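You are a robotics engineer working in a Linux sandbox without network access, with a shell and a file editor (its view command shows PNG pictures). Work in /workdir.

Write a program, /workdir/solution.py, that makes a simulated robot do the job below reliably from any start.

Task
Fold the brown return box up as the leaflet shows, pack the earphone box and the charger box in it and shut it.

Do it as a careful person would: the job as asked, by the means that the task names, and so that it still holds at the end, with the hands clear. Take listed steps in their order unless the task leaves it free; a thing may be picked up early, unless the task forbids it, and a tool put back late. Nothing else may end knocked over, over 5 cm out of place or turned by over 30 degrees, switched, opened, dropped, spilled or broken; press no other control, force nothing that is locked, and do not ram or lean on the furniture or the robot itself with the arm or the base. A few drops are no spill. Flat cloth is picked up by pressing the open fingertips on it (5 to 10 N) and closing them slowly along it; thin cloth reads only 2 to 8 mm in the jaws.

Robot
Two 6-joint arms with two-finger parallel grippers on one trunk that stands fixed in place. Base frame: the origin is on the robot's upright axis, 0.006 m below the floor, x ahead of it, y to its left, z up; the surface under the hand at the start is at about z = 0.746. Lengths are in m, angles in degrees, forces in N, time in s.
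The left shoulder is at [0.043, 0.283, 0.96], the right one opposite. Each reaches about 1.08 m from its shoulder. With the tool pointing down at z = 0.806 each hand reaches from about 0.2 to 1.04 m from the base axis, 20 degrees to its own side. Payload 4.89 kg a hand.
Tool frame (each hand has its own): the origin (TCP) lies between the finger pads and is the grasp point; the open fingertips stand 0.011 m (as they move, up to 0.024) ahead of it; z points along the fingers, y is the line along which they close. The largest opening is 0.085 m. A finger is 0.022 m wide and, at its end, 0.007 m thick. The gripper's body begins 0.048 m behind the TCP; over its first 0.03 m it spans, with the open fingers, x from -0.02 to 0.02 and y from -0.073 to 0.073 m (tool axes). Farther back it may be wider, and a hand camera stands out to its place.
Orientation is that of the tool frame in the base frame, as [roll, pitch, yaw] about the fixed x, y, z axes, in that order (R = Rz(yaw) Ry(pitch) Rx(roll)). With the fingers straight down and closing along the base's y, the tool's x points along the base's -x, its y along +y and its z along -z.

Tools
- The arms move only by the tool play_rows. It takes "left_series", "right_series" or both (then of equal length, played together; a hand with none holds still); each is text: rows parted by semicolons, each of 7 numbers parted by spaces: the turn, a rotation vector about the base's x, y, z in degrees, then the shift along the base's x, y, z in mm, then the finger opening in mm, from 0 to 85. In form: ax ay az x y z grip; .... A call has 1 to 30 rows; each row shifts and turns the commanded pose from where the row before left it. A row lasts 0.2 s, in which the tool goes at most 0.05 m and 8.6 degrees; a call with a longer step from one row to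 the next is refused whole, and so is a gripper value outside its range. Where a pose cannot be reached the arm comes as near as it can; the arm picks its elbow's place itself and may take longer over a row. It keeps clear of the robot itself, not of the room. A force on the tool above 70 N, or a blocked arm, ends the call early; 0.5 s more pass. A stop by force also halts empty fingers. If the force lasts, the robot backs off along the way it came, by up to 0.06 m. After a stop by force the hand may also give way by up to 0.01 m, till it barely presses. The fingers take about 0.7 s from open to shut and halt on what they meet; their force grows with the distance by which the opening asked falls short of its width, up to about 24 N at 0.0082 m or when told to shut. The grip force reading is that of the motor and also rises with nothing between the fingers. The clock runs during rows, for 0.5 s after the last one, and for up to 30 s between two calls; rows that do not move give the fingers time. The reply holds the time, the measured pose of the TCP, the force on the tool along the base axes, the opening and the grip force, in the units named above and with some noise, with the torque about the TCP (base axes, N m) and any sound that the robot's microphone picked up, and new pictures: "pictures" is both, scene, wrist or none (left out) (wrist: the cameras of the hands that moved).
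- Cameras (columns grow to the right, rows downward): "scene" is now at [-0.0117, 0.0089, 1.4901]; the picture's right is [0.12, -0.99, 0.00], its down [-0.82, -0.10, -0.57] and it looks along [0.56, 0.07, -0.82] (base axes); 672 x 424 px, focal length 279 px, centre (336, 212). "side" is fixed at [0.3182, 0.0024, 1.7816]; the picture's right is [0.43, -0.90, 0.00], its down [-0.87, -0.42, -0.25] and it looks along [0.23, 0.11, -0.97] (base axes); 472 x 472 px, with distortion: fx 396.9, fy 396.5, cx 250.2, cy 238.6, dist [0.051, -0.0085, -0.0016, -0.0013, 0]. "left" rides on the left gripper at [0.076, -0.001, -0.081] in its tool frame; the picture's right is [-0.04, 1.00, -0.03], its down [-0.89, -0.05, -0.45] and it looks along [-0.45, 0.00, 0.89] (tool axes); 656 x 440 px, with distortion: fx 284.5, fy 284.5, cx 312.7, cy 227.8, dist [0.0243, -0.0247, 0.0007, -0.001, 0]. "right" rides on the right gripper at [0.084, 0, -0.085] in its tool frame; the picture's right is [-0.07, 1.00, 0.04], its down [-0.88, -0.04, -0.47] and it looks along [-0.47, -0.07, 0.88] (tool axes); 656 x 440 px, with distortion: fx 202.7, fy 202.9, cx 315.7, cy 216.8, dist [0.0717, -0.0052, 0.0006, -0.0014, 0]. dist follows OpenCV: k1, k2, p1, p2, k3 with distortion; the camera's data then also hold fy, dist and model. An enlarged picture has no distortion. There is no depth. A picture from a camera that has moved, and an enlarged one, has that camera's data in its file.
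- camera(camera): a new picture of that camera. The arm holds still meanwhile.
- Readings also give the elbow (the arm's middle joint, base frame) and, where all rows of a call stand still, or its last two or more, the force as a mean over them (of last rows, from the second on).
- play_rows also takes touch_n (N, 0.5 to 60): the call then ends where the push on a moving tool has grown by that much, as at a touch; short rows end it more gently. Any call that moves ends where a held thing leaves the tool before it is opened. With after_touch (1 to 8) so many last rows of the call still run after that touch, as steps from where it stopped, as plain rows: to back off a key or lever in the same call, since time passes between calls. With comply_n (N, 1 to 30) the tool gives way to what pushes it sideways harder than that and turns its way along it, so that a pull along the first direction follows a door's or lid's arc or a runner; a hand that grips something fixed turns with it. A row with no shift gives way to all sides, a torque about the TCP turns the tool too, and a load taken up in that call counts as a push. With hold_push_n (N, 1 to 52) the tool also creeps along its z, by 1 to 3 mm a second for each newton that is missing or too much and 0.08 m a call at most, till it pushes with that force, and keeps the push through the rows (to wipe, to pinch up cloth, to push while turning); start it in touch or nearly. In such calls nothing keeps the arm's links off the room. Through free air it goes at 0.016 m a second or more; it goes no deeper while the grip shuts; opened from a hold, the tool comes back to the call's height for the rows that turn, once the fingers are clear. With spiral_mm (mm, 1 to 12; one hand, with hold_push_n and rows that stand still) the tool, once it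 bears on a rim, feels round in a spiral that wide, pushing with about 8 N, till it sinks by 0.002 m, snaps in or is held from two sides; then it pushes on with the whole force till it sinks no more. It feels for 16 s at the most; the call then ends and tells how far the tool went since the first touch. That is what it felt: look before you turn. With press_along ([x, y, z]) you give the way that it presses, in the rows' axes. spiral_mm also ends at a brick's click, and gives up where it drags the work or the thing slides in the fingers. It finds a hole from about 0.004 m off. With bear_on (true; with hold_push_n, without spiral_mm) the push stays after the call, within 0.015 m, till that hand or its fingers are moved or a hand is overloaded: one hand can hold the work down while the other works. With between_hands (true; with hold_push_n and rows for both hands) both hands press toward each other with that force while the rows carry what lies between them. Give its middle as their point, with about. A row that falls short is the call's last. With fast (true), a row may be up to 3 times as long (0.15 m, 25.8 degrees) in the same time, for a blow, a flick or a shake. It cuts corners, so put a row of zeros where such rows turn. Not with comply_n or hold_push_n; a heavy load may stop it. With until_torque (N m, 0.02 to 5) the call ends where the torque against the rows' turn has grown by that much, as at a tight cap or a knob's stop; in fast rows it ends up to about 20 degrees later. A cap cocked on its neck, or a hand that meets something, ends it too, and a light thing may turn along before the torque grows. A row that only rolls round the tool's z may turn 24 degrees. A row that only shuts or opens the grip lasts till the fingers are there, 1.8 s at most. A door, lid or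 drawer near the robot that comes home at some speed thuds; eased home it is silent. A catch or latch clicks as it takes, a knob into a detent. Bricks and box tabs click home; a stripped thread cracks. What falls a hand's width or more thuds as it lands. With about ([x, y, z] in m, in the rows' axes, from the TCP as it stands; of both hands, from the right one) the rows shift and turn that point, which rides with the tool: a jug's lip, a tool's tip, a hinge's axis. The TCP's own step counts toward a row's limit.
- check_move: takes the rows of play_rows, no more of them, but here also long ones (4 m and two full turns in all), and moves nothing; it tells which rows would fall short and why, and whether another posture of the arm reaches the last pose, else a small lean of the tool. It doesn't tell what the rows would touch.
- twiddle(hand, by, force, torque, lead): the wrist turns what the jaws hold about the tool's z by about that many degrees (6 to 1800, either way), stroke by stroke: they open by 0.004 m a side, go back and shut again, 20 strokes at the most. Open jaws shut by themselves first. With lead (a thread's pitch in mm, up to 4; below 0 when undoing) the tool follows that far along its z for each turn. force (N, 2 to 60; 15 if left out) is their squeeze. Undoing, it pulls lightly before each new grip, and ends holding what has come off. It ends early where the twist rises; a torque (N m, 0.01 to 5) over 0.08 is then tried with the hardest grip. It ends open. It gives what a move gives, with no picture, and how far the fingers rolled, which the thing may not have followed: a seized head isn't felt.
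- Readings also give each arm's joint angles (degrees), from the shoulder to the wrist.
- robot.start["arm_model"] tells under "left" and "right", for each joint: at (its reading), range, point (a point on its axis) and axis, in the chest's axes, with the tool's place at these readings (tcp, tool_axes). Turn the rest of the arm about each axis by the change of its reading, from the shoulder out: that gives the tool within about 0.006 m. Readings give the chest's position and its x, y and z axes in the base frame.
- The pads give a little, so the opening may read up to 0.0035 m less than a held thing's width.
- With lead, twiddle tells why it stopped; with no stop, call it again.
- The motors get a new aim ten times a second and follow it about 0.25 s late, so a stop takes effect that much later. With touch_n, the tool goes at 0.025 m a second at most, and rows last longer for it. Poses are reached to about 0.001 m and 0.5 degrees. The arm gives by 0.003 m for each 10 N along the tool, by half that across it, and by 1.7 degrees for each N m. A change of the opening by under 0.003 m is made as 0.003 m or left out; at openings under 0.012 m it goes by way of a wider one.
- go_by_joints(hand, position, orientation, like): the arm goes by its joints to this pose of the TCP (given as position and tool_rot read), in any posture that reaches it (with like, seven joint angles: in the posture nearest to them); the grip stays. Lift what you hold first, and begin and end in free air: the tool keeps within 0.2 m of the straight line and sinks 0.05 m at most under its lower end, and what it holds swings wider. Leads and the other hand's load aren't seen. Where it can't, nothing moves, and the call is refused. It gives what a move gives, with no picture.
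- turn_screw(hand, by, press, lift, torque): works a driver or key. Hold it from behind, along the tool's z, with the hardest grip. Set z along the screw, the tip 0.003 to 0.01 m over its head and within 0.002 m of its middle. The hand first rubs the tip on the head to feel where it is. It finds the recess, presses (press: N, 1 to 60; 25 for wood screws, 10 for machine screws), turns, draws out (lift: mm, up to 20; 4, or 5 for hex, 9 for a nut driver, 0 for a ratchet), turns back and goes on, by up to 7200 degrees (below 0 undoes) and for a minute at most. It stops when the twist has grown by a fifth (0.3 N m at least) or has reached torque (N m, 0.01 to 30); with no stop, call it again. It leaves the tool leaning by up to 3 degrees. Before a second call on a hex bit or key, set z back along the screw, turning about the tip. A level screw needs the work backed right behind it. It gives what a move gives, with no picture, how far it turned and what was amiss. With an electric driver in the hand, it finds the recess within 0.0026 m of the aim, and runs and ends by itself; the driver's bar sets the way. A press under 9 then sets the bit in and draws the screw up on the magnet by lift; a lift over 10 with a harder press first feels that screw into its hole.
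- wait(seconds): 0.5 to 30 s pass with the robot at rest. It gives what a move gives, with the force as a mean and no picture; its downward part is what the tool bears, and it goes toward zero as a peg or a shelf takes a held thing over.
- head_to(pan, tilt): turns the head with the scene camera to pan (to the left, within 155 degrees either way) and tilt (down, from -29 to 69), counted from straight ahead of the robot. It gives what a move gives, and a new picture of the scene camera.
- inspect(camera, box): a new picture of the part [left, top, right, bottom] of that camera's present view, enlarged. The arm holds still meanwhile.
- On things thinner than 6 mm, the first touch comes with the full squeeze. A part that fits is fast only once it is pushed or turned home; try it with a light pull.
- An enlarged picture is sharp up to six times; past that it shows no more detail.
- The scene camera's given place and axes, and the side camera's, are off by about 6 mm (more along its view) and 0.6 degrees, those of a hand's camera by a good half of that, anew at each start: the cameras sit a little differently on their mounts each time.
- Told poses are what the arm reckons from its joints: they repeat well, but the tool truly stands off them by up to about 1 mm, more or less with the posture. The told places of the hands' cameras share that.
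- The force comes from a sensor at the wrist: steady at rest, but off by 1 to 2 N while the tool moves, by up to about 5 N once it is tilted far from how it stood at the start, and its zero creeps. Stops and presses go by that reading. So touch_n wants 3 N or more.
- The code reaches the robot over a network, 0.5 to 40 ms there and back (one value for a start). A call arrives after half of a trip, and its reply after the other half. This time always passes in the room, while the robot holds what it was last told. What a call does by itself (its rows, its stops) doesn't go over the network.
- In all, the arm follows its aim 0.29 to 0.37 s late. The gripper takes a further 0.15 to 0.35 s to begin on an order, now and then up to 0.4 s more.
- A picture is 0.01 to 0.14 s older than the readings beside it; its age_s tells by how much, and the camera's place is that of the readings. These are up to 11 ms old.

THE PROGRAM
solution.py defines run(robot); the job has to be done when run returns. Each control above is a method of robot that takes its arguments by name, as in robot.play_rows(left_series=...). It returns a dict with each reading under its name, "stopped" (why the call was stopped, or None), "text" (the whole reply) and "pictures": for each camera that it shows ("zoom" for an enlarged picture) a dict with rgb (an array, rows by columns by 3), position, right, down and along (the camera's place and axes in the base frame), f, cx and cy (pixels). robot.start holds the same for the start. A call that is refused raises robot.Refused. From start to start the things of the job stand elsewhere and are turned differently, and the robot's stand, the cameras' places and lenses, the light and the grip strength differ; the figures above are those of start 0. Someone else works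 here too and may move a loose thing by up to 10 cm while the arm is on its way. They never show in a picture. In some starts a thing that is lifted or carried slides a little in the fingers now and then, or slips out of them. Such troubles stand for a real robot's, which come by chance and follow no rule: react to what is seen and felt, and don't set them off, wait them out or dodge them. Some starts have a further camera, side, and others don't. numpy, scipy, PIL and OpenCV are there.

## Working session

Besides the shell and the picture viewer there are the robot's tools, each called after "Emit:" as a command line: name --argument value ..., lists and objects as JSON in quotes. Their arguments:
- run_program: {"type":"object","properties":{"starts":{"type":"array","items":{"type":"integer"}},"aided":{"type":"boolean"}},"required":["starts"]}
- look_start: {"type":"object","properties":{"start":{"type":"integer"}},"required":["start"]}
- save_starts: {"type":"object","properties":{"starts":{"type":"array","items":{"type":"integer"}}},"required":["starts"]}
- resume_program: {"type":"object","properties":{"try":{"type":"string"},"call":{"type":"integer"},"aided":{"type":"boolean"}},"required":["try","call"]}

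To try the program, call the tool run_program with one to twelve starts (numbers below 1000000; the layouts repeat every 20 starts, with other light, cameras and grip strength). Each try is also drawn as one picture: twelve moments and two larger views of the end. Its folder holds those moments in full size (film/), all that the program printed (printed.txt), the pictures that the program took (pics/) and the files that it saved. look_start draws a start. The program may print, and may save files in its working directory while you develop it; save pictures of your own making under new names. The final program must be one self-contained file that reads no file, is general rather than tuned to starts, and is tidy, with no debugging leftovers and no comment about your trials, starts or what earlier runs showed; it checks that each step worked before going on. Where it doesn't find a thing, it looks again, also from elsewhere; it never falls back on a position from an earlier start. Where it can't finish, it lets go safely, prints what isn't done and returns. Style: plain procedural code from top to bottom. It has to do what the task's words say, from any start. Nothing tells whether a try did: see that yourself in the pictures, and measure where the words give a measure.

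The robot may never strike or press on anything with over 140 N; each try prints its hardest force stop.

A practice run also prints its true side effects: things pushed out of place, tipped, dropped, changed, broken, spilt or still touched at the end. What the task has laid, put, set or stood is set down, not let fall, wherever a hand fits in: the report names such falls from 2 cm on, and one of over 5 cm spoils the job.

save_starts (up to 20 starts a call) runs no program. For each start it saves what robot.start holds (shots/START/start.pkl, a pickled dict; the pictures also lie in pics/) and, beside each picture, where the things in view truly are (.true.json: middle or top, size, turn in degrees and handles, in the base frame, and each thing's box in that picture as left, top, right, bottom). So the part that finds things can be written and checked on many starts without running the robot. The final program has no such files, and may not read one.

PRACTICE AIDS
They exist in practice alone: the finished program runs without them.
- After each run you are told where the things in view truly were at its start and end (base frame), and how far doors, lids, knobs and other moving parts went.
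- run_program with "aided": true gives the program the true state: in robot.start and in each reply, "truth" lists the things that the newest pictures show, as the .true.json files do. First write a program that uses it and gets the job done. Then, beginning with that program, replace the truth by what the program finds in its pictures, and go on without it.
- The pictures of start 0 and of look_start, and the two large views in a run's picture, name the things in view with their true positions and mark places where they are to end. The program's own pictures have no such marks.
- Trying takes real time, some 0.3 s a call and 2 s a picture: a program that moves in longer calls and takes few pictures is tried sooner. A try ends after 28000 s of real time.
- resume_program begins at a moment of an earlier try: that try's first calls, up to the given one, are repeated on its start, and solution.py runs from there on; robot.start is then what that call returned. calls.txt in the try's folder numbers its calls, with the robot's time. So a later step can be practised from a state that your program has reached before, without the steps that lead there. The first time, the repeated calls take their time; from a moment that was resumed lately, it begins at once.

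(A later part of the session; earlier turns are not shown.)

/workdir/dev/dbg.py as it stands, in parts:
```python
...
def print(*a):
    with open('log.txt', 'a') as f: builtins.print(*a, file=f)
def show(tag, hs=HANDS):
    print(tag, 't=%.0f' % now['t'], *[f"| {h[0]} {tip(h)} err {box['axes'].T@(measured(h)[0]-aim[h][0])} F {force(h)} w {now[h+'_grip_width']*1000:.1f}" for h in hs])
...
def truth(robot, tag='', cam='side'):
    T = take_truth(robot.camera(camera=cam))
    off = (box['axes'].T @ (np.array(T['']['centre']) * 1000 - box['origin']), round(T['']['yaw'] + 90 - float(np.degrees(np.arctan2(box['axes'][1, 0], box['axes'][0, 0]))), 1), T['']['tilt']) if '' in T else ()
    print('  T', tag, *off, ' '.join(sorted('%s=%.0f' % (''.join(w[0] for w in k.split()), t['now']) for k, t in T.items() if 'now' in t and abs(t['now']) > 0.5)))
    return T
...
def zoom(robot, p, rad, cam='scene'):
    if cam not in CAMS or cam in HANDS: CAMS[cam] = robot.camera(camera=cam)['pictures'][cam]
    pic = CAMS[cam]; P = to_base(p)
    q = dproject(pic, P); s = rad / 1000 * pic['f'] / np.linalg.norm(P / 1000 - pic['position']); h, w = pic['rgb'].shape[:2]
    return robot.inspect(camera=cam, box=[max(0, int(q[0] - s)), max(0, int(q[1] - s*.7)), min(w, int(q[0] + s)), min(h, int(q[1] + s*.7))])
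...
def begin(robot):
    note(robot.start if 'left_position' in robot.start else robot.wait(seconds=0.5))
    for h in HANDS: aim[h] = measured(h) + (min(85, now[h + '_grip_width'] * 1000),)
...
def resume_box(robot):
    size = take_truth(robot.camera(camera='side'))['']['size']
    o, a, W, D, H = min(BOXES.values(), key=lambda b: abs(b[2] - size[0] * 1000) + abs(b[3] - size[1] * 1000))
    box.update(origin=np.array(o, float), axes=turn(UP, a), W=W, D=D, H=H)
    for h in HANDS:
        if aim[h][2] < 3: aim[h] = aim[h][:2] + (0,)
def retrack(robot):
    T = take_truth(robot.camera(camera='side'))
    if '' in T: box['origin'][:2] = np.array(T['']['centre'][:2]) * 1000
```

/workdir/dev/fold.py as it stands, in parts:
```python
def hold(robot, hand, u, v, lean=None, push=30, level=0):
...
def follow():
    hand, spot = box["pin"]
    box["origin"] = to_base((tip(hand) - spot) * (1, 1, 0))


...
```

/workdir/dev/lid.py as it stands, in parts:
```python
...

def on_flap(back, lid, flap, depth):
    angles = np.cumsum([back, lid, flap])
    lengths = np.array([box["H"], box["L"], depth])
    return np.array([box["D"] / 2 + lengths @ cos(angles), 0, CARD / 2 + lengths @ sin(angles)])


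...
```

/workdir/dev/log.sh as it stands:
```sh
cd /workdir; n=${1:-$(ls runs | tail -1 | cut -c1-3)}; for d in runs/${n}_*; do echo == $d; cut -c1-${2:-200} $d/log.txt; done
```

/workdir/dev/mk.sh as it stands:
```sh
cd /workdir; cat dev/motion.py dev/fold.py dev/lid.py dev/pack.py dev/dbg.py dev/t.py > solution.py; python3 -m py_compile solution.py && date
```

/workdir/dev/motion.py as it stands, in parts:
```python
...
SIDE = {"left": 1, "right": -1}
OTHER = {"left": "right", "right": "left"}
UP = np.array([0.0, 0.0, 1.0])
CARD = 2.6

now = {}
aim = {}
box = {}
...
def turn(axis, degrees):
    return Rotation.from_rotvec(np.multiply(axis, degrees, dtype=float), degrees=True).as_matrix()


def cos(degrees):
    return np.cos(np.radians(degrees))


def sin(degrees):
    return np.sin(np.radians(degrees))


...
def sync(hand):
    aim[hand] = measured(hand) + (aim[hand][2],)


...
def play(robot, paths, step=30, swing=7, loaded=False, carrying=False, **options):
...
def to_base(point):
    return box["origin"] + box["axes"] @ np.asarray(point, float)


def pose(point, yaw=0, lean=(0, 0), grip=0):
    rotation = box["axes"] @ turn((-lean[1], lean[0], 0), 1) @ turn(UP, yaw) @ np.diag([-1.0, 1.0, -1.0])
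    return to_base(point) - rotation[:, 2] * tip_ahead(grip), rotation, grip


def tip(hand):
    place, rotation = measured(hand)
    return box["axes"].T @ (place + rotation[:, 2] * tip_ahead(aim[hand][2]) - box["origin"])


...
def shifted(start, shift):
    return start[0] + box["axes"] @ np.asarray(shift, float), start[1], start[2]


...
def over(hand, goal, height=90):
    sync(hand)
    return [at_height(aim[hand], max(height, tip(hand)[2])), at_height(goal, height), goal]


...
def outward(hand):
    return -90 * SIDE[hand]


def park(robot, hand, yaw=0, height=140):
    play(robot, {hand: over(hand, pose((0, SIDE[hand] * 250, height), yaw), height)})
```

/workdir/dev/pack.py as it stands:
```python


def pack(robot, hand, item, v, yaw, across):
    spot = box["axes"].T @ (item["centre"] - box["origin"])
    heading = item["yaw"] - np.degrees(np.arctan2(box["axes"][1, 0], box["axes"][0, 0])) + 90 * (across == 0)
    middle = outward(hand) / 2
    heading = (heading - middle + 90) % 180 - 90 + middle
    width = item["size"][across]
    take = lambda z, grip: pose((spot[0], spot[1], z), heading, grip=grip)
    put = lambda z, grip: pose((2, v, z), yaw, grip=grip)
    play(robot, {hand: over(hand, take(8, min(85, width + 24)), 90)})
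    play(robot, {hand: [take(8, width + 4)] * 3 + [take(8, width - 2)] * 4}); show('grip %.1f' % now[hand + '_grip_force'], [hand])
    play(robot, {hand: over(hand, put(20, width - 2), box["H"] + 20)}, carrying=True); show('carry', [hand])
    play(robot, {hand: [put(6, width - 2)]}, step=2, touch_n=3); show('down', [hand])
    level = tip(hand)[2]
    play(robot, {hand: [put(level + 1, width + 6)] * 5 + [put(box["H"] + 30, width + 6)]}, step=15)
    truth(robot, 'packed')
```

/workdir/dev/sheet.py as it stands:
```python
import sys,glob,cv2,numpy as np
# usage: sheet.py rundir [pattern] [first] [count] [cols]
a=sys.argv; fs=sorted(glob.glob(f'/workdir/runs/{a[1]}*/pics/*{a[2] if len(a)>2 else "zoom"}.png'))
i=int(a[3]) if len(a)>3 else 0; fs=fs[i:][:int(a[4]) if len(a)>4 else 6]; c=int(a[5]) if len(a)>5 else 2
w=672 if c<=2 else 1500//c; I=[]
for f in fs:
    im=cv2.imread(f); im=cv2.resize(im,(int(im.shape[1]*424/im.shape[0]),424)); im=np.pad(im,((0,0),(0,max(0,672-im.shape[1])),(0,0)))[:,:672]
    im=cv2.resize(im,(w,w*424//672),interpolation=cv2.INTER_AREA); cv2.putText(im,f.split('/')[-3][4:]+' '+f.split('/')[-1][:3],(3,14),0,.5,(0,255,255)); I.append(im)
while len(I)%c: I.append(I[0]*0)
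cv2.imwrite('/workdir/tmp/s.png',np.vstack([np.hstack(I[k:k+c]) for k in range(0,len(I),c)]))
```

```bash
cd /workdir && sh dev/log.sh "" 200 | sed -E 's/ (fw|iw|lfe|rfe|wt)=[-0-9]+//g'; python3 dev/sheet.py 032
```

```text
== runs/032_start4
grip 4.9 t=437 | l [ 18.5 350.6   8.7] err [-0.5 -0.5  0.7] F [ 0.7 -0.3 -0.3] w 60.7
carry t=441 | l [ 2.  50.7 20.1] err [0.  0.2 0.1] F [ 0.8  0.1 -0.4] w 60.7
down t=443 | l [ 2.  50.7  9. ] err [0. 0. 0.] F [ 0.7  0.7 -0.2] w 60.7
  T packed [0.  0.  1.4] 0.0 0 bw=5 lbe=87 llw=95 ls=89 rbe=84 rlw=95 rs=89
grip 4.9 t=454 | r [ 134.5 -224.1    8.3] err [ 0.6 -0.3  0.2] F [-0.6 -0.1  0.1] w 42.4
carry t=457 | r [  1.9 -17.7  20.3] err [ 0.  -0.2  0.2] F [-0.6 -0.5  0.1] w 42.4
down t=459 | r [  2.  -17.6  10.1] err [0. 0. 0.] F [-0.3 -0.5  0.9] w 42.4
  T packed [0.  0.  1.4] 0.0 0 bw=5 lbe=87 llw=95 ls=89 rbe=84 rlw=95 rs=89
back t=480 | r [241.8  -9.4 113.8] err [-0.5  0.5 -0.3] F [ 0.  -0.2  0.6] w 0.0
  T  [0.  0.  1.4] 0.0 0 bw=28 l=1 lbe=87 lf=61 llw=95 ls=89 rlw=95 rs=89
back t=483 | r [158.2 -10.1 182.2] err [0.4 0.1 0.3] F [ 0.8 -0.8  0.8] w 0.0
  T  [0.  0.  1.4] 0.0 0 bw=51 l=5 lbe=87 lf=69 llw=95 ls=89 rlw=95 rs=89
back t=486 | r [ 53.7  -9.8 197.1] err [ 0.   0.2 -0.7] F [ 0.2 -0.4  0.7] w 0.0
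  T  [0.  0.  1.4] 0.0 0 bw=11 l=-1 lbe=87 llw=95 ls=89 rbe=85 rlw=95 rs=89
lid t=489 | r [-49.  -10.9 137.8] err [ 0.  -0.9  0.4] F [-0.1 -0.2  0.8] w 0.0
  T  [0.  0.  1.4] 0.0 0 bw=11 l=-1 lbe=87 llw=95 ls=89 rbe=85 rlw=95 rs=89
behind t=493 | l [ 88.9 -10.3  21.5] err [-1.4 -0.4 -7.1] F [ 0.4 -0.3 -1. ] w 0.0 | r [-48.7 -10.6 137.8] err [ 0.5 -0.7  0.4] F [-0.2 -0.4  0.1] w 0.0
  T  [-0.1  0.   1.4] 0.0 0 bw=10 l=-1 lbe=87 llw=95 ls=89 rbe=85 rlw=95 rs=89
hook t=496 | l [ 85.8 -10.3  28.4] err [ 0.5 -0.4 -0.2] F [-0.1 -0.3 -0.8] w 0.0 | r [-71.8  -9.9  92.2] err [-0.5  0.  -0.1] F [ 0.5 -1.   1. ] w 0.0
  T  [-0.1  0.   1.4] 0.0 0 bw=10 l=-1 lbe=87 llw=95 ls=89 rbe=85 rlw=95 rs=89
flap t=498 | l [ 85.7 -10.3  28.4] err [ 0.4 -0.4 -0.2] F [ 0.  -0.2 -0.5] w 0.0 | r [-65.5 -10.2  89.2] err [-0.3 -0.2 -0.3] F [ 0.8 -0.8  1. ] w 0.0
  T  [-0.1  0.   1.4] 0.0 0 bw=10 l=-1 lbe=87 llw=95 ls=89 rbe=85 rlw=95 rs=89
flap t=499 | l [ 85.8 -10.3  28.4] err [ 0.5 -0.4 -0.2] F [ 0.   0.  -0.5] w 0.0 | r [-62.   -9.3  85.5] err [-0.8  0.8 -0.7] F [ 0.8 -1.7  1.3] w 0.0
  T  [-0.1  0.   1.4] 0.0 0 bw=10 l=-1 lbe=87 llw=95 ls=89 rbe=85 rlw=95 rs=89
flap t=500 | l [ 85.8 -10.3  28.4] err [ 0.5 -0.4 -0.2] F [ 0.  -0.2 -0.6] w 0.0 | r [-58.7  -9.8  83.4] err [-0.8  0.2 -0.7] F [ 0.8 -1.6  1.1] w 0.0
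  T  [-0.1  0.   1.4] 0.0 0 bw=10 l=-1 lbe=87 llw=95 ls=89 rbe=85 rlw=95 rs=89
in t=502 | l [ 85.8 -10.3  28.4] err [ 0.5 -0.4 -0.2] F [ 0.1 -0.1 -0.6] w 0.0 | r [-61.  -10.   74.6] err [-0.4  0.  -0.4] F [ 1.1 -1.6  1.1] w 0.0
  T  [-0.1  0.   1.4] 0.0 0 bw=10 l=-1 lbe=87 llw=95 ls=89 rbe=85 rlw=95 rs=89
in t=503 | l [ 85.8 -10.3  28.4] err [ 0.5 -0.4 -0.2] F [ 0.1 -0.1 -0.5] w 0.0 | r [-62.9 -10.   67.6] err [-0.7  0.  -0.5] F [ 1.1 -1.7  1.4] w 0.0
  T  [-0.1  0.   1.4] 0.0 0 bw=10 l=-1 lbe=87 llw=95 ls=89 rbe=85 rlw=95 rs=89
in t=505 | l [ 85.8 -10.3  28.4] err [ 0.5 -0.4 -0.2] F [ 0.1 -0.2 -0.5] w 0.0 | r [-63.9 -10.3  60.9] err [-0.5 -0.3 -0.2] F [ 0.9 -1.5  1.4] w 0.0
  T  [-0.1  0.   1.4] 0.0 0 bw=10 l=-1 lbe=87 llw=95 ls=89 rbe=85 rlw=95 rs=89
```

View /workdir/tmp/s.png

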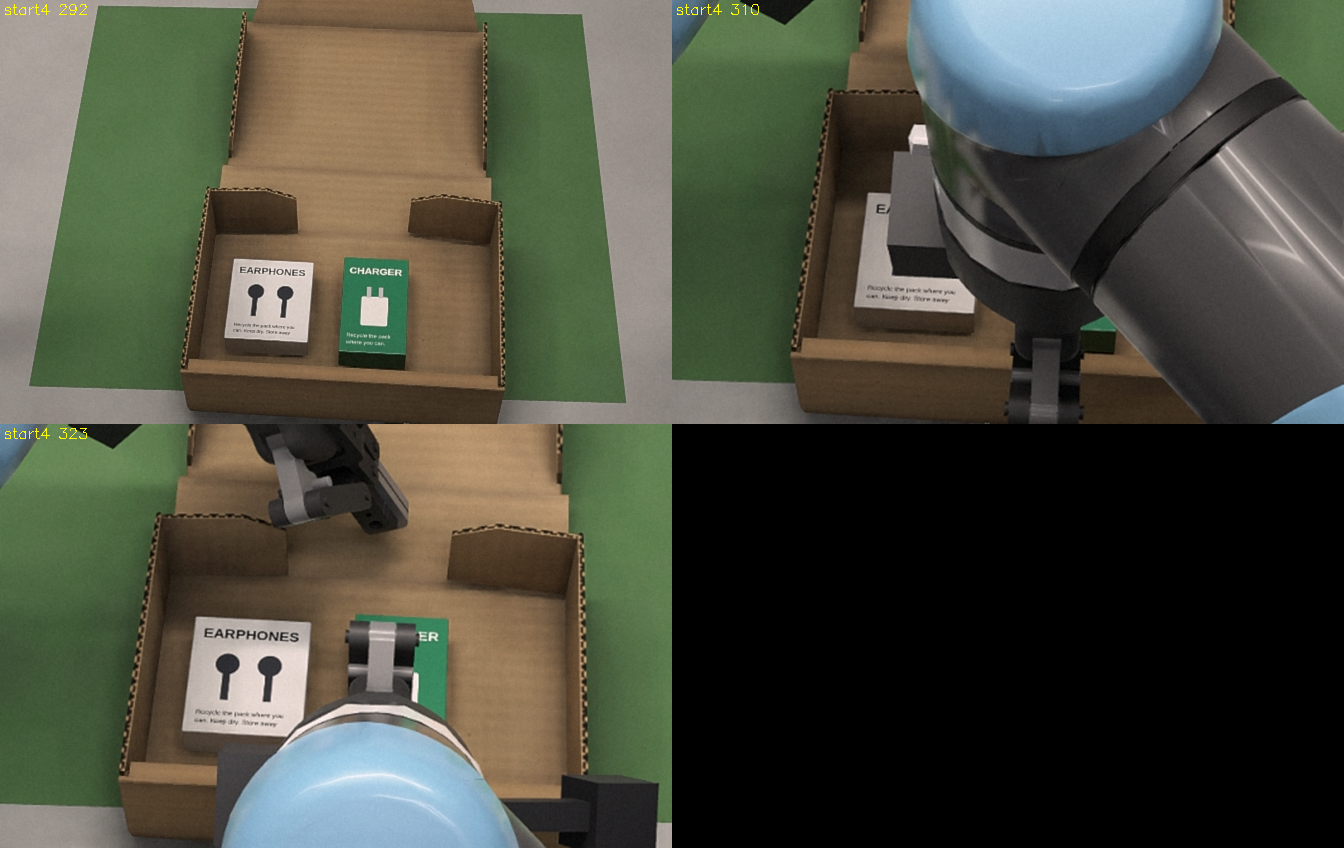

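```bash
cd /workdir && python3 - <<'E'
s=open('dev/motion.py').read()
s=s.replace('CARD = 2.6\n','CARD = 2.6\nFINGERTIP = np.array([(a * x, b * y, z) for x, y, z in ((11, 6, 0), (7, 13, -7)) for a in (-1, 1) for b in (-1, 1)])\n')
s=s.replace('def tip(hand):','''def touching(point, normal, yaw, lean, gap=0):
    corners = FINGERTIP @ pose(point, yaw, lean)[1].T @ box["axes"]
    return pose(np.add(point, np.multiply(normal, gap - min(corners @ normal))), yaw, lean)


def tip(hand):''')
open('dev/motion.py','w').write(s)
s=open('dev/lid.py').read()
s=s[:s.index('def on_flap')]+'''def on_cover(hand, angles, along, v, lean, gap=0):
    angles = np.cumsum(angles)
    lengths = np.append([box["H"], box["L"]][:len(angles) - 1], along)
    point = (box["D"] / 2 + lengths @ cos(angles), v * SIDE[hand], CARD / 2 + lengths @ sin(angles))
    normal = (sin(angles[-1]), 0, -cos(angles[-1]))
    return touching(point, normal, outward(hand), (lean[0], lean[1] * SIDE[hand]), CARD / 2 + gap)


def raise_lid(robot, hand):
    D, H, L = box["D"], box["H"], box["L"]
    s = SIDE[hand]
    def behind(angle, gap=0):
        off, rise = np.interp(angle, (0, 30, 50), (32, 16, 14)), np.interp(angle, (0, 25, 50), (12, 5, -25))
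        return pose((D / 2 + (H + L) * cos(angle) + off + gap, 35 * s, (H + L) * sin(angle) + rise), outward(hand), (0, 20 * s))
    hold(robot, OTHER[hand], 4 - D / 2, -45 * s, (-15, -30 * s), 20, H + 4)
    play(robot, {hand: over(hand, behind(0, 14), 130)})
    for a in (0, 30, 60):
        play(robot, {hand: [behind(angle) for angle in range(a, a + 31, 5)]}, step=15); show('back', [hand]); truth(robot)
    play(robot, {hand: [on_cover(hand, (92, lid), L - 25, 35, (0, 20)) for lid in range(0, 46, 5)]}, step=15); show('lid', [hand]); truth(robot)
    follow()


def tuck_flap(robot, hand):
    D, H, L = box["D"], box["H"], box["L"]
    other = OTHER[hand]
    flap = lambda lid, bend, lean, gap=0: on_cover(hand, (90, lid, bend), 22, 20, (-lean, 8), gap)
    lid = lambda angle, gap=0: on_cover(other, (92, angle), L - 25, 35, (0, 20), gap)
    rear = lambda z, gap: on_cover(other, (90,), z, -20, (0, 26), gap)
    sync(hand)
    play(robot, {hand: [shifted(aim[hand], (-10, 0, 15)), shifted(aim[hand], (-50, 0, 25)), shifted(flap(65, 58, 15), (-45, 0, 20))]})
    for a in (50, 60):
        play(robot, {other: [lid(a), lid(a + 5), lid(a + 5)]}, step=8); show('lid', [other]); truth(robot)
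    play(robot, {hand: [flap(65, 58, 15, 25), flap(65, 64, 15)]}, step=8); show('took'); truth(robot)
    play(robot, {other: [lid(65, 25), rear(H + 50, 25), rear(H - 22, 25)]}); truth(robot, 'alone')
    play(robot, {other: [rear(H - 22, 0)]}, step=5); show('stop'); truth(robot)
    for bend, lean in ((80, 25), (95, 32), (108, 35)):
        play(robot, {hand: [flap(66, bend, lean)] * 3, other: [aim[other]]}, step=4, loaded=True); show('flap'); truth(robot)
    for angle in (70, 73, 76):
        play(robot, {hand: [flap(angle, 108, 35)] * 3, other: [aim[other]]}, step=4, loaded=True); show('in'); truth(robot)
    play(robot, {other: [rear(H - 22, 10), rear(H + 40, 10), lid(76, 30)]}); show('free'); truth(robot)
    play(robot, {other: [lid(77)]}, step=5); show('on lid'); truth(robot)
    play(robot, {hand: [flap(76, 108, 35, 10), shifted(flap(76, 108, 35, 10), (-40, 0, 30))]}); truth(robot)
    for angle in (82, 87, 90):
        play(robot, {other: [lid(angle)] * 3}, step=3, loaded=True); show('down', [other]); truth(robot)
    play(robot, {other: [aim[other]] * 6}, hold_push_n=12, press_along=[0, 0, -1], loaded=True); show('press', [other]); truth(robot)
    play(robot, {other: [lid(90, 60)]}, step=8); truth(robot, 'released')
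'''
open('dev/lid.py','w').write(s)
E
cat > dev/t.py <<'E'
def run(robot):
    begin(robot); resume_box(robot); box['axes'] = np.eye(3); retrack(robot)
    W, D, H = box['W'], box['D'], box['H']
    box.update(L=D - 10, wing=H - 7, flap=43)
    raise_lid(robot, 'right'); tuck_flap(robot, 'left')
    park(robot, 'right', 90); park(robot, 'left', -90); robot.wait(seconds=5); truth(robot, 'end'); zoom(robot, (0, 0, 40), 150)
E
sh dev/mk.sh; grep -n inspect runs/032_start4/calls.txt
```

```text
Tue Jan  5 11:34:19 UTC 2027
246:246 465.4 s inspect
263:263 496.2 s inspect
276:276 504.6 s inspect
```

Emit:
resume_program --try "runs/032_start4" --call 244 --aided true

```text
start 4: the program ran to its end; ended at 534 s after 59 calls; force stops 0; side effects: none; picture: runs/033_start4/film.png
truly, at the start (base frame, m): brown return box middle [0.575, 0.032, 0.748], turned -81.0 degrees; earphone box middle [0.455, 0.371, 0.755], turned -97.0 degrees; brown return box inside top [0.576, 0.032, 0.749], turned -81.0 degrees; charger box middle [0.57, -0.204, 0.756], turned -42.0 degrees; brown return box right side middle [0.594, -0.087, 0.748], turned to 0.0 degrees (shut 90.0, open 0.0); brown return box right front ear middle [0.497, -0.103, 0.748], turned to -0.0 degrees (shut 90.0, open 0.0); brown return box right back ear middle [0.688, -0.071, 0.748], turned to 0.0 degrees (shut 90.0, open 0.0); brown return box left side middle [0.555, 0.15, 0.748], turned to 0.0 degrees (shut 90.0, open 0.0); brown return box left front ear middle [0.457, 0.134, 0.748], turned to -0.0 degrees (shut 90.0, open 0.0); brown return box left back ear middle [0.649, 0.166, 0.748], turned to 0.0 degrees (shut 90.0, open 0.0); brown return box front wall middle [0.48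, 0.016, 0.748], turned to -0.0 degrees (shut 90.0, open 0.0); brown return box wall top middle [0.452, 0.011, 0.748], turned to -0.0 degrees (shut 90.0, open 0.0); brown return box inner wall middle [0.424, 0.007, 0.748], turned to -0.0 degrees (shut 90.0, open 0.0); brown return box right lid wing middle [0.779, -0.045, 0.748], turned to 0.0 degrees (shut 90.0, open 0.0); brown return box back wall middle [0.669, 0.047, 0.748], turned to -0.0 degrees (shut 90.0, open 0.0); brown return box left lid wing middle [0.743, 0.171, 0.748], turned to 0.0 degrees (shut 90.0, open 0.0)
truly, at the end (base frame, m): brown return box middle [0.503, 0.049, 0.748], turned -87.0 degrees; earphone box middle [0.484, 0.104, 0.758], turned -74.0 degrees; brown return box inside top [0.505, 0.049, 0.749], turned -87.0 degrees; charger box middle [0.505, 0.032, 0.759], turned -87.0 degrees; brown return box left side middle [0.498, 0.144, 0.773], turned to 89.0 degrees (shut 90.0, open 0.0); brown return box left front ear middle [0.432, 0.109, 0.774], turned to 89.6 degrees (shut 90.0, open 0.0); brown return box right side middle [0.508, -0.046, 0.773], turned to 88.9 degrees (shut 90.0, open 0.0); brown return box left back ear middle [0.565, 0.12, 0.774], turned to 92.4 degrees (shut 90.0, open 0.0); brown return box left lid wing middle [0.628, 0.145, 0.826], turned to 95.1 degrees (shut 90.0, open 0.0); brown return box wall top middle [0.436, 0.045, 0.799], turned to 82.7 degrees (shut 90.0, open 0.0); brown return box inner wall middle [0.439, 0.046, 0.774], turned to 96.4 degrees (shut 90.0, open 0.0); brown return box front wall middle [0.432, 0.045, 0.773], turned to 89.5 degrees (shut 90.0, open 0.0); brown return box right back ear middle [0.571, -0.015, 0.774], turned to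 95.0 degrees (shut 90.0, open 0.0); brown return box right lid wing middle [0.637, -0.033, 0.826], turned to 95.1 degrees (shut 90.0, open 0.0); brown return box lid flap middle [0.661, 0.058, 0.892], turned to 62.9 degrees (shut 90.0, open 0.0); brown return box back wall middle [0.598, 0.054, 0.752], turned to 8.8 degrees (shut 90.0, open 0.0)
truly, parts that move: brown return box right side turns from 90 (shut) to 0 (open) degrees: 0 at the start, 0 to 89 on the way, 88.9 at the end; brown return box right front ear turns from 90 (shut) to 0 (open) degrees: -0 at the start, -0 to -0 on the way, -0 at the end; brown return box right back ear turns from 90 (shut) to 0 (open) degrees: 0 at the start, 0 to 162.1 on the way, 95 at the end; brown return box left side turns from 90 (shut) to 0 (open) degrees: 0 at the start, 0 to 89.1 on the way, 89 at the end; brown return box left front ear turns from 90 (shut) to 0 (open) degrees: -0 at the start, -0 to 89.6 on the way, 89.6 at the end; brown return box left back ear turns from 90 (shut) to 0 (open) degrees: 0 at the start, 0 to 158.8 on the way, 92.4 at the end; brown return box front wall turns from 90 (shut) to 0 (open) degrees: -0 at the start, -0 to 89.5 on the way, 89.5 at the end; brown return box wall top turns from 90 (shut) to 0 (open) degrees: -0 at the start, -0 to 82.7 on the way, 82.7 at the end
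```

```bash
cd /workdir && sh dev/log.sh "" 200 | sed -E 's/ (fw|iw|lfe|rfe|wt)=[-0-9]+//g'; python3 dev/sheet.py 033
```

```text
== runs/033_start4
back t=479 | r [244.1 -34.6  90.1] err [0.3 0.4 0.3] F [2.8 1.  0.7] w 0.0
  T  [0.  0.  1.4] 0.0 0 bw=24 l=2 lbe=87 lf=72 llw=95 ls=89 rlw=95 rs=89
back t=482 | r [176.3 -35.1 133.8] err [ 0.9 -0.1  1.6] F [3.7 1.3 4.1] w 0.0
  T  [-1.   0.   1.4] 0.0 0 l=56 lbe=87 lf=76 llw=95 ls=89 rbe=84 rlw=95 rs=89
back t=485 | r [ 82.8 -35.  155. ] err [-1.7 -0.2 -1.7] F [0.6 1.1 2.7] w 0.0
  T  [-1.   0.   1.4] 0.0 0 bw=25 l=79 lbe=87 lf=65 llw=95 ls=89 rbe=84 rlw=95
lid t=487 | r [ -3.4 -35.6 130.1] err [-0.3 -0.6  0. ] F [0.4 1.2 2.5] w 0.0
  T  [-1.   0.   1.4] 0.0 0 bw=51 l=88 lbe=145 lf=61 ls=89 rbe=149 rlw=115 rs=89
lid t=491 | r [-16.  -34.  116.3] err [0.1 1.  0.3] F [-0.1 -0.6  1.8] w 0.0
  T  [-0.9  0.   1.4] 0.0 0 bw=53 l=94 lbe=151 lf=60 ls=89 rbe=155 rlw=114 rs=89
lid t=492 | r [-26.1 -35.1  99.3] err [-0.1 -0.1 -0.5] F [-0.3  1.1  2. ] w 0.0
  T  [-0.9  0.   1.4] 0.0 0 bw=54 l=102 lbe=159 lf=60 ls=89 rbe=162 rlw=114 rs=89
took t=495 | l [-68.2  19.5  96.6] err [ 0.3 -0.6 -0.7] F [0.2 0.3 0. ] w 0.0 | r [-25.9 -35.2  99.3] err [ 0.1 -0.2 -0.5] F [-0.3  1.4  1.9] w 0.0
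  T  [-0.9  0.   1.4] 0.0 0 bw=54 l=102 lbe=159 lf=60 ls=89 rbe=162 rlw=114 rs=89
  T alone [67.1 29.   1.4] 3.0 0 bw=9 l=58 lbe=92 llw=95 ls=89 rbe=95 rlw=95 rs=89
stop t=499 | l [-68.3  19.5  96.7] err [ 0.2 -0.6 -0.6] F [0.  0.3 0.3] w 0.0 | r [84.6 19.9 29.7] err [-0.3 -0.1 -0.2] F [ 1.1  0.6 -0.3] w 0.0
  T  [67.1 29.   1.4] 3.0 0 bw=9 l=58 lbe=92 llw=95 ls=89 rbe=95 rlw=95 rs=89
flap t=501 | l [-65.3  19.7  89. ] err [ 0.6 -0.4 -1. ] F [-0.3 -0.1  0.5] w 0.0 | r [84.6 19.8 29.6] err [-0.2 -0.2 -0.3] F [ 1.1  0.4 -0.1] w 0.0
  T  [67.1 29.   1.4] 3.0 0 bw=9 l=58 lbe=92 llw=95 ls=89 rbe=95 rlw=95 rs=89
flap t=502 | l [-61.6  19.9  86. ] err [ 0.3 -0.1 -0.4] F [-0.1  0.1  0. ] w 0.0 | r [84.6 19.8 29.6] err [-0.2 -0.2 -0.3] F [ 1.2  0.5 -0.1] w 0.0
  T  [67.1 29.   1.4] 3.0 0 bw=9 l=58 lbe=92 llw=95 ls=89 rbe=95 rlw=95 rs=89
flap t=503 | l [-57.5  20.1  83.6] err [ 0.9 -0.  -0.5] F [-0.6  0.4  0.2] w 0.0 | r [84.6 19.9 29.6] err [-0.2 -0.1 -0.3] F [ 0.9  0.5 -0.2] w 0.0
  T  [67.1 29.   1.4] 3.0 0 bw=9 l=58 lbe=92 llw=95 ls=89 rbe=95 rlw=95 rs=89
in t=505 | l [-60.7  20.1  74.3] err [ 0.5 -0.  -0.7] F [-0.2 -0.3  0.1] w 0.0 | r [84.7 19.8 29.6] err [-0.1 -0.2 -0.3] F [ 1.1  0.5 -0.2] w 0.0
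  T  [67.1 29.   1.4] 3.0 0 bw=9 l=58 lbe=92 llw=95 ls=89 rbe=95 rlw=95 rs=89
in t=506 | l [-62.2  20.1  67.4] err [ 0.6 -0.  -0.7] F [-0.6  0.3  0.9] w 0.0 | r [84.6 19.8 29.6] err [-0.2 -0.2 -0.3] F [ 1.1  0.5 -0.2] w 0.0
  T  [67.1 29.   1.4] 3.0 0 bw=9 l=58 lbe=92 llw=95 ls=89 rbe=95 rlw=95 rs=89
in t=508 | l [-63.3  20.2  60.4] err [ 0.8  0.1 -0.7] F [0.3 0.9 1. ] w 0.0 | r [84.6 19.8 29.6] err [-0.2 -0.2 -0.3] F [0.9 0.7 0. ] w 0.0
  T  [67.1 29.   1.4] 3.0 0 bw=9 l=58 lbe=92 llw=95 ls=89 rbe=95 rlw=95 rs=89
free t=510 | l [-63.2  20.2  60.5] err [ 0.9  0.1 -0.6] F [-0.2  0.2  0.3] w 0.0 | r [-28.1 -34.1 109.4] err [-0.6  0.8 -0. ] F [ 0.5  0.4 -0.3] w 0.0
  T  [67.1 29.   1.4] 3.0 0 bw=9 l=58 lbe=92 lf=63 ls=89 rbe=95 rlw=95 rs=89
on lid t=512 | l [-63.3  20.2  60.5] err [ 0.8  0.1 -0.6] F [ 0.  -0.2  0.2] w 0.0 | r [-33.9 -34.6  78.1] err [0.3 0.5 0. ] F [0.7 0.5 0.5] w 0.0
  T  [67.1 29.   1.4] 3.0 0 bw=9 l=58 lbe=92 lf=63 ls=89 rbe=95 rlw=95 rs=89
  T  [67.1 29.   1.4] 3.0 0 bw=9 l=58 lbe=92 lf=63 ls=89 rbe=95 rlw=95 rs=89
down t=515 | r [-35.7 -34.8  68.8] err [0.5 0.3 0.3] F [0.4 0.2 0.2] w 0.0
  T  [67.1 29.   1.4] 3.0 0 bw=9 l=58 lbe=92 lf=63 ls=89 rbe=95 rlw=95 rs=89
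down t=517 | r [-36.9 -35.   59. ] err [0.3 0.1 0.2] F [0.6 0.5 0.2] w 0.0
  T  [67.1 29.   1.4] 3.0 0 bw=9 l=58 lbe=92 lf=63 ls=89 rbe=95 rlw=95 rs=89
down t=518 | r [-36.8 -35.   53.3] err [ 0.7  0.1 -0.1] F [-0.2  0.4  0.4] w 0.0
  T  [67.1 29.   1.4] 3.0 0 bw=9 l=58 lbe=92 lf=63 ls=89 rbe=95 rlw=95 rs=89
press t=520 | r [-37.4 -34.8  29. ] err [  0.1   0.3 -24.4] F [0.4 0.4 0.2] w 0.0
  T  [67.1 29.   1.4] 3.0 0 bw=9 l=58 lbe=92 llw=95 ls=89 rbe=95 rlw=95 rs=89
  T released [67.1 29.   1.4] 3.0 0 bw=9 l=58 lbe=92 lf=63 ls=89 rbe=95 rlw=95 rs=89
  T end [67.1 29.   1.4] 3.0 0 bw=9 lbe=92 lf=63 llw=95 ls=89 rbe=95 rlw=95 rs=89
```

View /workdir/tmp/s.png

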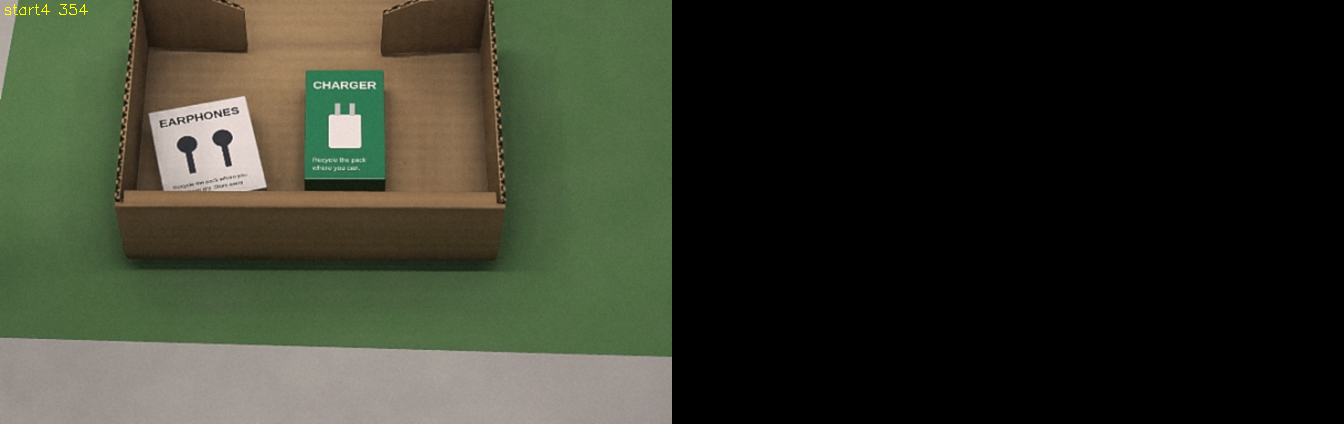

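```bash
cd /workdir
python3 - <<'E'
s=open('dev/lid.py').read()
a=s.index('def raise_lid'); b=s.index('def tuck_flap')
s=s[:a]+'''def about_back_crease(start, angle):
    hinge, swing = to_base((box["D"] / 2, 0, CARD / 2)), turn(box["axes"][:, 1], -angle)
    return hinge + swing @ (start[0] - hinge), swing @ start[1], start[2]


def peg(hand, back, lid, gap=0):
    lean = np.interp(back + lid, (75, 125), (50, 22))
    rim = 27 * cos(lean) * max(0, cos(back + lid)) + 6 * max(0, cos(back + lid))
    facing = back + lid
    return on_cover(hand, (back, lid), box["L"] - 18 - 17 * sin(min(90, facing)), box["W"] / 2 - 25, (0, lean), gap + rim)


def raise_lid(robot, hand):
    D, H, L, W = box["D"], box["H"], box["L"], box["W"]
    other, s = OTHER[hand], SIDE[hand]
    wing = lambda grip: pose((D / 2 + H + 0.6 * L, -s * (W / 2 - 6), 24), 0, (18, 6 * s), grip)
    play(robot, {other: over(other, wing(36), 110) + [wing(0)] * 6})
    play(robot, {other: [about_back_crease(wing(0), a) for a in range(0, 37, 4)]}, step=12); show('lifted', [other]); truth(robot)
    play(robot, {hand: over(hand, shifted(peg(hand, 24, 0), (0, 60 * s, 0)), 130) + [peg(hand, 24, 0), peg(hand, 34, 0)]}); show('peg'); truth(robot)
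    free = about_back_crease(wing(30), 36)
    play(robot, {other: [free] * 5 + [(free[0] - 45 * free[1][:, 2],) + free[1:]]}); truth(robot)
    hold(robot, other, 4 - D / 2, -45 * s, (-15, -30 * s), 20, H + 4)
    for a in (30, 60):
        play(robot, {hand: [peg(hand, angle, 0) for angle in range(a + 5, a + 31, 5)]}, step=15); show('back', [hand]); truth(robot)
    for a in (0, 25):
        play(robot, {hand: [peg(hand, 92, lid) for lid in range(a, a + 21, 5)]}, step=15); show('lid', [hand]); truth(robot)
    follow()


'''+s[b:]
s=s.replace("lid = lambda angle, gap=0: on_cover(other, (92, angle), L - 25, 35, (0, 20), gap)","lid = lambda angle, gap=0: peg(other, 92, angle, gap)")
open('dev/lid.py','w').write(s)
E
cat > dev/lg.sh <<'E'
sh /workdir/dev/log.sh "$1" 200 | sed -E 's/ (fw|iw|lfe|rfe|wt)=[-0-9]+//g; s/ t=[0-9]+//; s/ w 0.0//g; s/\[ +/[/g; s/  +/ /g' | awk '/^ T /{k=$0; sub(/^ T [a-z ]*/,"",k); if(k==p){printf " (same)"; next}; p=k} {printf "\n%s",$0} END{print ""}'
E
sh dev/mk.sh
```

```text
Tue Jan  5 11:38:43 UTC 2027
```

Emit:
resume_program --try "runs/032_start4" --call 244 --aided true

```text
start 4: the program ran to its end; ended at 541 s after 65 calls; force stops 0; side effects: none; picture: runs/034_start4/film.png
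truly, at the start (base frame, m): brown return box middle [0.575, 0.032, 0.748], turned -81.0 degrees; earphone box middle [0.455, 0.371, 0.755], turned -97.0 degrees; brown return box inside top [0.576, 0.032, 0.749], turned -81.0 degrees; charger box middle [0.57, -0.204, 0.756], turned -42.0 degrees; brown return box right side middle [0.594, -0.087, 0.748], turned to 0.0 degrees (shut 90.0, open 0.0); brown return box right front ear middle [0.497, -0.103, 0.748], turned to -0.0 degrees (shut 90.0, open 0.0); brown return box right back ear middle [0.688, -0.071, 0.748], turned to 0.0 degrees (shut 90.0, open 0.0); brown return box left side middle [0.555, 0.15, 0.748], turned to 0.0 degrees (shut 90.0, open 0.0); brown return box left front ear middle [0.457, 0.134, 0.748], turned to -0.0 degrees (shut 90.0, open 0.0); brown return box left back ear middle [0.649, 0.166, 0.748], turned to 0.0 degrees (shut 90.0, open 0.0); brown return box front wall middle [0.48, 0.016, 0.748], turned to -0.0 degrees (shut 90.0, open 0.0); brown return box wall top middle [0.452, 0.011, 0.748], turned to -0.0 degrees (shut 90.0, open 0.0); brown return box inner wall middle [0.424, 0.007, 0.748], turned to -0.0 degrees (shut 90.0, open 0.0); brown return box right lid wing middle [0.779, -0.045, 0.748], turned to 0.0 degrees (shut 90.0, open 0.0); brown return box back wall middle [0.669, 0.047, 0.748], turned to -0.0 degrees (shut 90.0, open 0.0); brown return box left lid wing middle [0.743, 0.171, 0.748], turned to 0.0 degrees (shut 90.0, open 0.0)
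truly, at the end (base frame, m): brown return box middle [0.432, 0.024, 0.748], turned -95.0 degrees; earphone box middle [0.439, 0.075, 0.758], turned -95.0 degrees; brown return box inside top [0.434, 0.024, 0.749], turned -95.0 degrees; charger box middle [0.433, 0.007, 0.759], turned -95.0 degrees; brown return box left side middle [0.441, 0.119, 0.773], turned to 89.7 degrees (shut 90.0, open 0.0); brown return box left lid wing middle [0.445, 0.113, 0.776], turned to 92.9 degrees (shut 90.0, open 0.0); brown return box right side middle [0.424, -0.071, 0.773], turned to 89.8 degrees (shut 90.0, open 0.0); brown return box right lid wing middle [0.429, -0.066, 0.776], turned to 92.8 degrees (shut 90.0, open 0.0); brown return box right back ear middle [0.493, -0.049, 0.773], turned to 89.6 degrees (shut 90.0, open 0.0); brown return box left back ear middle [0.505, 0.085, 0.773], turned to 89.6 degrees (shut 90.0, open 0.0); brown return box lid middle [0.439, 0.023, 0.795], turned to 95.2 degrees (shut 90.0, open 0.0); brown return box wall top middle [0.365, 0.03, 0.799], turned to 82.7 degrees (shut 90.0, open 0.0); brown return box inner wall middle [0.369, 0.03, 0.774], turned to 96.4 degrees (shut 90.0, open 0.0); brown return box lid flap middle [0.373, 0.029, 0.771], turned to 84.5 degrees (shut 90.0, open 0.0); brown return box front wall middle [0.362, 0.03, 0.773], turned to 89.5 degrees (shut 90.0, open 0.0); brown return box back wall middle [0.503, 0.018, 0.773], turned to 87.7 degrees (shut 90.0, open 0.0)
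truly, parts that move: brown return box right side turns from 90 (shut) to 0 (open) degrees: 0 at the start, 0 to 89.8 on the way, 89.8 at the end; brown return box right front ear turns from 90 (shut) to 0 (open) degrees: -0 at the start, -0 to -0 on the way, -0 at the end; brown return box right back ear turns from 90 (shut) to 0 (open) degrees: 0 at the start, 0 to 90.1 on the way, 89.6 at the end; brown return box left side turns from 90 (shut) to 0 (open) degrees: 0 at the start, 0 to 89.7 on the way, 89.7 at the end; brown return box left front ear turns from 90 (shut) to 0 (open) degrees: -0 at the start, -0 to -0 on the way, -0 at the end; brown return box left back ear turns from 90 (shut) to 0 (open) degrees: 0 at the start, 0 to 90.1 on the way, 89.6 at the end; brown return box front wall turns from 90 (shut) to 0 (open) degrees: -0 at the start, -0 to 90 on the way, 89.5 at the end; brown return box wall top turns from 90 (shut) to 0 (open) degrees: -0 at the start, -0 to 82.8 on the way, 82.7 at the end
```

```bash
cd /workdir && sh dev/lg.sh
```

```text
== runs/034_start4
lifted | l [162.5 89.3 95.8] err [1. 0.3 0.3] F [1.5 0.5 -0.3] w 3.2
 T [-3. 5. 2.4] -1.0 1 bw=38 l=2 lbe=87 lf=58 llw=96 ls=89 rbe=84 rlw=95 rs=89
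peg | l [162.5 89.1 95.5] err [1. 0.1 -0. ] F [0.5 0.2 -0.4] w 3.2 | r [218.5 -70.4 57. ] err [0.1 -0.3 -0.5] F [1. 0.8 -1.4]
 T [-3. 4. 2.4] -1.0 1 bw=38 l=2 lbe=87 lf=58 llw=96 ls=89 rbe=84 rlw=95 rs=89
 T [-3. 4. 1.4] -1.0 0 bw=30 l=1 lbe=87 lf=58 llw=95 ls=89 rbe=84 rlw=95 rs=89
back | r [170.2 -70. 115.1] err [-0.1 0.1 -0.5] F [1.5 -0.2 -1.2]
 T [-2. 5. 1.4] -1.0 0 bw=54 l=4 lbe=87 lf=58 llw=95 ls=89 rbe=87 rlw=95 rs=89
back | r [84.5 -70. 148.3] err [-0.3 -0.2 0.2] F [1.6 -0.3 -0.9]
 T [-3. 5. 1.4] -1.0 0 bw=83 l=8 lbe=89 lf=58 llw=95 ls=89 rbe=89 rlw=95 rs=89
lid | r [44.8 -70.3 145.9] err [0.6 -0.3 0.5] F [2.4 0. -0.1]
 T [-3. 5. 2.4] -1.0 1 bw=90 l=18 lbe=90 lf=58 llw=95 ls=89 rbe=90 rlw=95 rs=89
lid | r [5.4 -70.7 124.8] err [1.1 -0.7 1.3] F [7.8 -2.1 4.2]
 T [-4. 4. 2.4] -2.0 1 bw=90 l=42 lbe=90 lf=17 llw=95 ls=89 rbe=90 rlw=95 rs=89
lid | r [-6.5 -70.5 111.4] err [0.8 -0.4 0.6] F [1.5 1.1 1.5]
 T [-12.4 4.9 1.4] -4.0 0 bw=90 l=49 lbe=90 lf=38 llw=95 ls=89 rbe=90 rlw=95 rs=89
lid | r [-16.9 -69.6 96. ] err [-0.2 0.5 -0.2] F [1. 0.6 1.8]
 T [-12.4 3.9 1.4] -4.0 0 bw=90 l=61 lbe=90 lf=38 llw=95 ls=89 rbe=90 rlw=95 rs=89
took | l [-68.3 20.1 97.7] err [0.2 0.1 0.3] F [-1.2 -0.1 1.8] | r [-16.9 -69.6 95.6] err [-0.2 0.5 -0.6] F [0.8 0.2 0.4]
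 T [-9.4 3.9 1.4] -5.0 0 bw=85 l=71 lbe=89 lf=60 llw=95 ls=89 rbe=89 rlw=95 rs=89
 T alone [-8.4 3.9 1.4] -5.0 0 bw=85 l=71 lbe=89 lf=59 llw=95 ls=89 rbe=89 rlw=95 rs=89
stop | l [-68.4 20.1 98. ] err [0. 0.1 0.6] F [-0.5 0.5 1.1] | r [84.5 19.6 29.7] err [-0.2 -0.4 -0.2] F [0.4 0.5 -0.1] (same)
flap | l [-66.2 20.1 90.3] err [-0.1 0. 0.4] F [-2.5 -0.1 2. ] | r [84.7 19.5 29.6] err [0. -0.5 -0.3] F [1.7 0. 0.1]
 T [-5.4 3.9 1.4] -5.0 0 bw=85 l=73 lbe=89 lf=63 llw=95 ls=89 rbe=89 rlw=95 rs=89
flap | l [-62.7 20.4 87.1] err [-0.8 0.4 0.7] F [-3.5 0.6 2.5] | r [85.2 19.3 29.9] err [0.5 -0.7 0. ] F [3. 0.6 -0.1]
 T [-4.4 3.9 1.4] -5.0 0 bw=85 l=73 lbe=89 lf=77 llw=95 ls=89 rbe=89 rlw=95 rs=89
flap | l [-59.3 19.4 84.9] err [-0.9 -0.6 0.9] F [-6.1 1.3 2.6] | r [85.6 19.1 29.9] err [0.9 -0.9 0. ] F [4.1 0. -0.3]
 T [-4.4 3.9 1.4] -5.0 0 bw=85 l=73 lbe=89 lf=90 llw=95 ls=89 rbe=89 rlw=95 rs=89
in | l [-62. 19.9 76.3] err [-0.8 -0.1 1.4] F [-4.2 0.7 2.8] | r [85.3 19.1 29.9] err [0.6 -0.9 0. ] F [3.5 0. -0.1]
 T [-4.4 3.9 1.4] -5.0 0 bw=86 l=76 lbe=89 lf=90 llw=94 ls=89 rbe=89 rlw=94 rs=89
in | l [-63.5 19.9 70.1] err [-0.6 -0.1 2.1] F [-5.1 0.4 6.1] | r [85.3 19.2 29.9] err [0.6 -0.8 0. ] F [3.6 0.3 0. ] (same)
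in | l [-64.5 19.8 61.4] err [-0.3 -0.2 0.4] F [-3.2 -0.1 1.1] | r [85.2 19.2 29.9] err [0.5 -0.8 0. ] F [3.2 0.5 -0.3]
 T [-4.4 3.9 1.4] -5.0 0 bw=86 l=77 lbe=89 lf=94 llw=94 ls=89 rbe=89 rlw=94 rs=89
free | l [-64. 19.8 61.2] err [0.2 -0.2 0.2] F [-0.8 0.1 0.6] | r [-17.9 -69.7 107.3] err [-0.5 0.3 -0.4] F [0.6 0.3 0. ]
 T [-2.4 3.9 1.4] -5.0 0 bw=86 l=77 lbe=89 lf=93 llw=94 ls=89 rbe=89 rlw=94 rs=89
on lid | l [-63.8 19.8 61.1] err [0.4 -0.2 0.1] F [-0.4 0. 0.5] | r [-24.3 -69.4 78. ] err [-0. 0.6 1.5] F [-0.4 0.5 4.1]
 T [-2.4 3.9 1.4] -5.0 0 bw=86 l=80 lbe=89 lf=93 llw=94 ls=89 rbe=89 rlw=93 rs=89 (same)
down | r [-26. -69.5 68.5] err [0.1 0.5 0.6] F [-0.6 0.5 3. ]
 T [-2.4 3.9 1.4] -5.0 0 bw=87 l=86 lbe=89 lf=92 llw=93 ls=89 rbe=89 rlw=93 rs=89
down | r [-27.4 -69.4 59.8] err [-0.2 0.6 0.8] F [-0.9 0.8 2.5]
 T [-2.4 3.9 1.4] -5.0 0 bw=87 l=91 lbe=89 lf=89 llw=93 ls=89 rbe=89 rlw=93 rs=89
down | r [-27.5 -69.6 55.3] err [-0.1 0.4 1.2] F [-0.4 0.9 3.1]
 T [-2.4 3.9 1.4] -5.0 0 bw=88 l=93 lbe=90 lf=86 llw=93 ls=89 rbe=90 rlw=93 rs=89
press | r [-27.6 -69.5 51.9] err [-0.2 0.5 -2.3] F [-1.8 0.6 11.5]
 T [-2.4 3.9 1.4] -5.0 0 bw=88 l=95 lbe=90 lf=84 llw=93 ls=90 rbe=90 rlw=93 rs=90 (same) (same)
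```

```bash
cd /workdir && python3 - <<'E'
import cv2,glob,numpy as np
a=cv2.imread(glob.glob('runs/034_start4/pics/*zoom.png')[0])
fs=sorted(glob.glob('runs/002_start6/pics/*zoom.png')); print(fs)
cv2.imwrite('tmp/s.png',np.hstack([a,cv2.resize(cv2.imread(fs[0]),(672,424))]))
E
```

```text
['runs/002_start6/pics/001_zoom.png', 'runs/002_start6/pics/002_zoom.png', 'runs/002_start6/pics/003_zoom.png', 'runs/002_start6/pics/004_zoom.png', 'runs/002_start6/pics/005_zoom.png', 'runs/002_start6/pics/006_zoom.png', 'runs/002_start6/pics/007_zoom.png']
```

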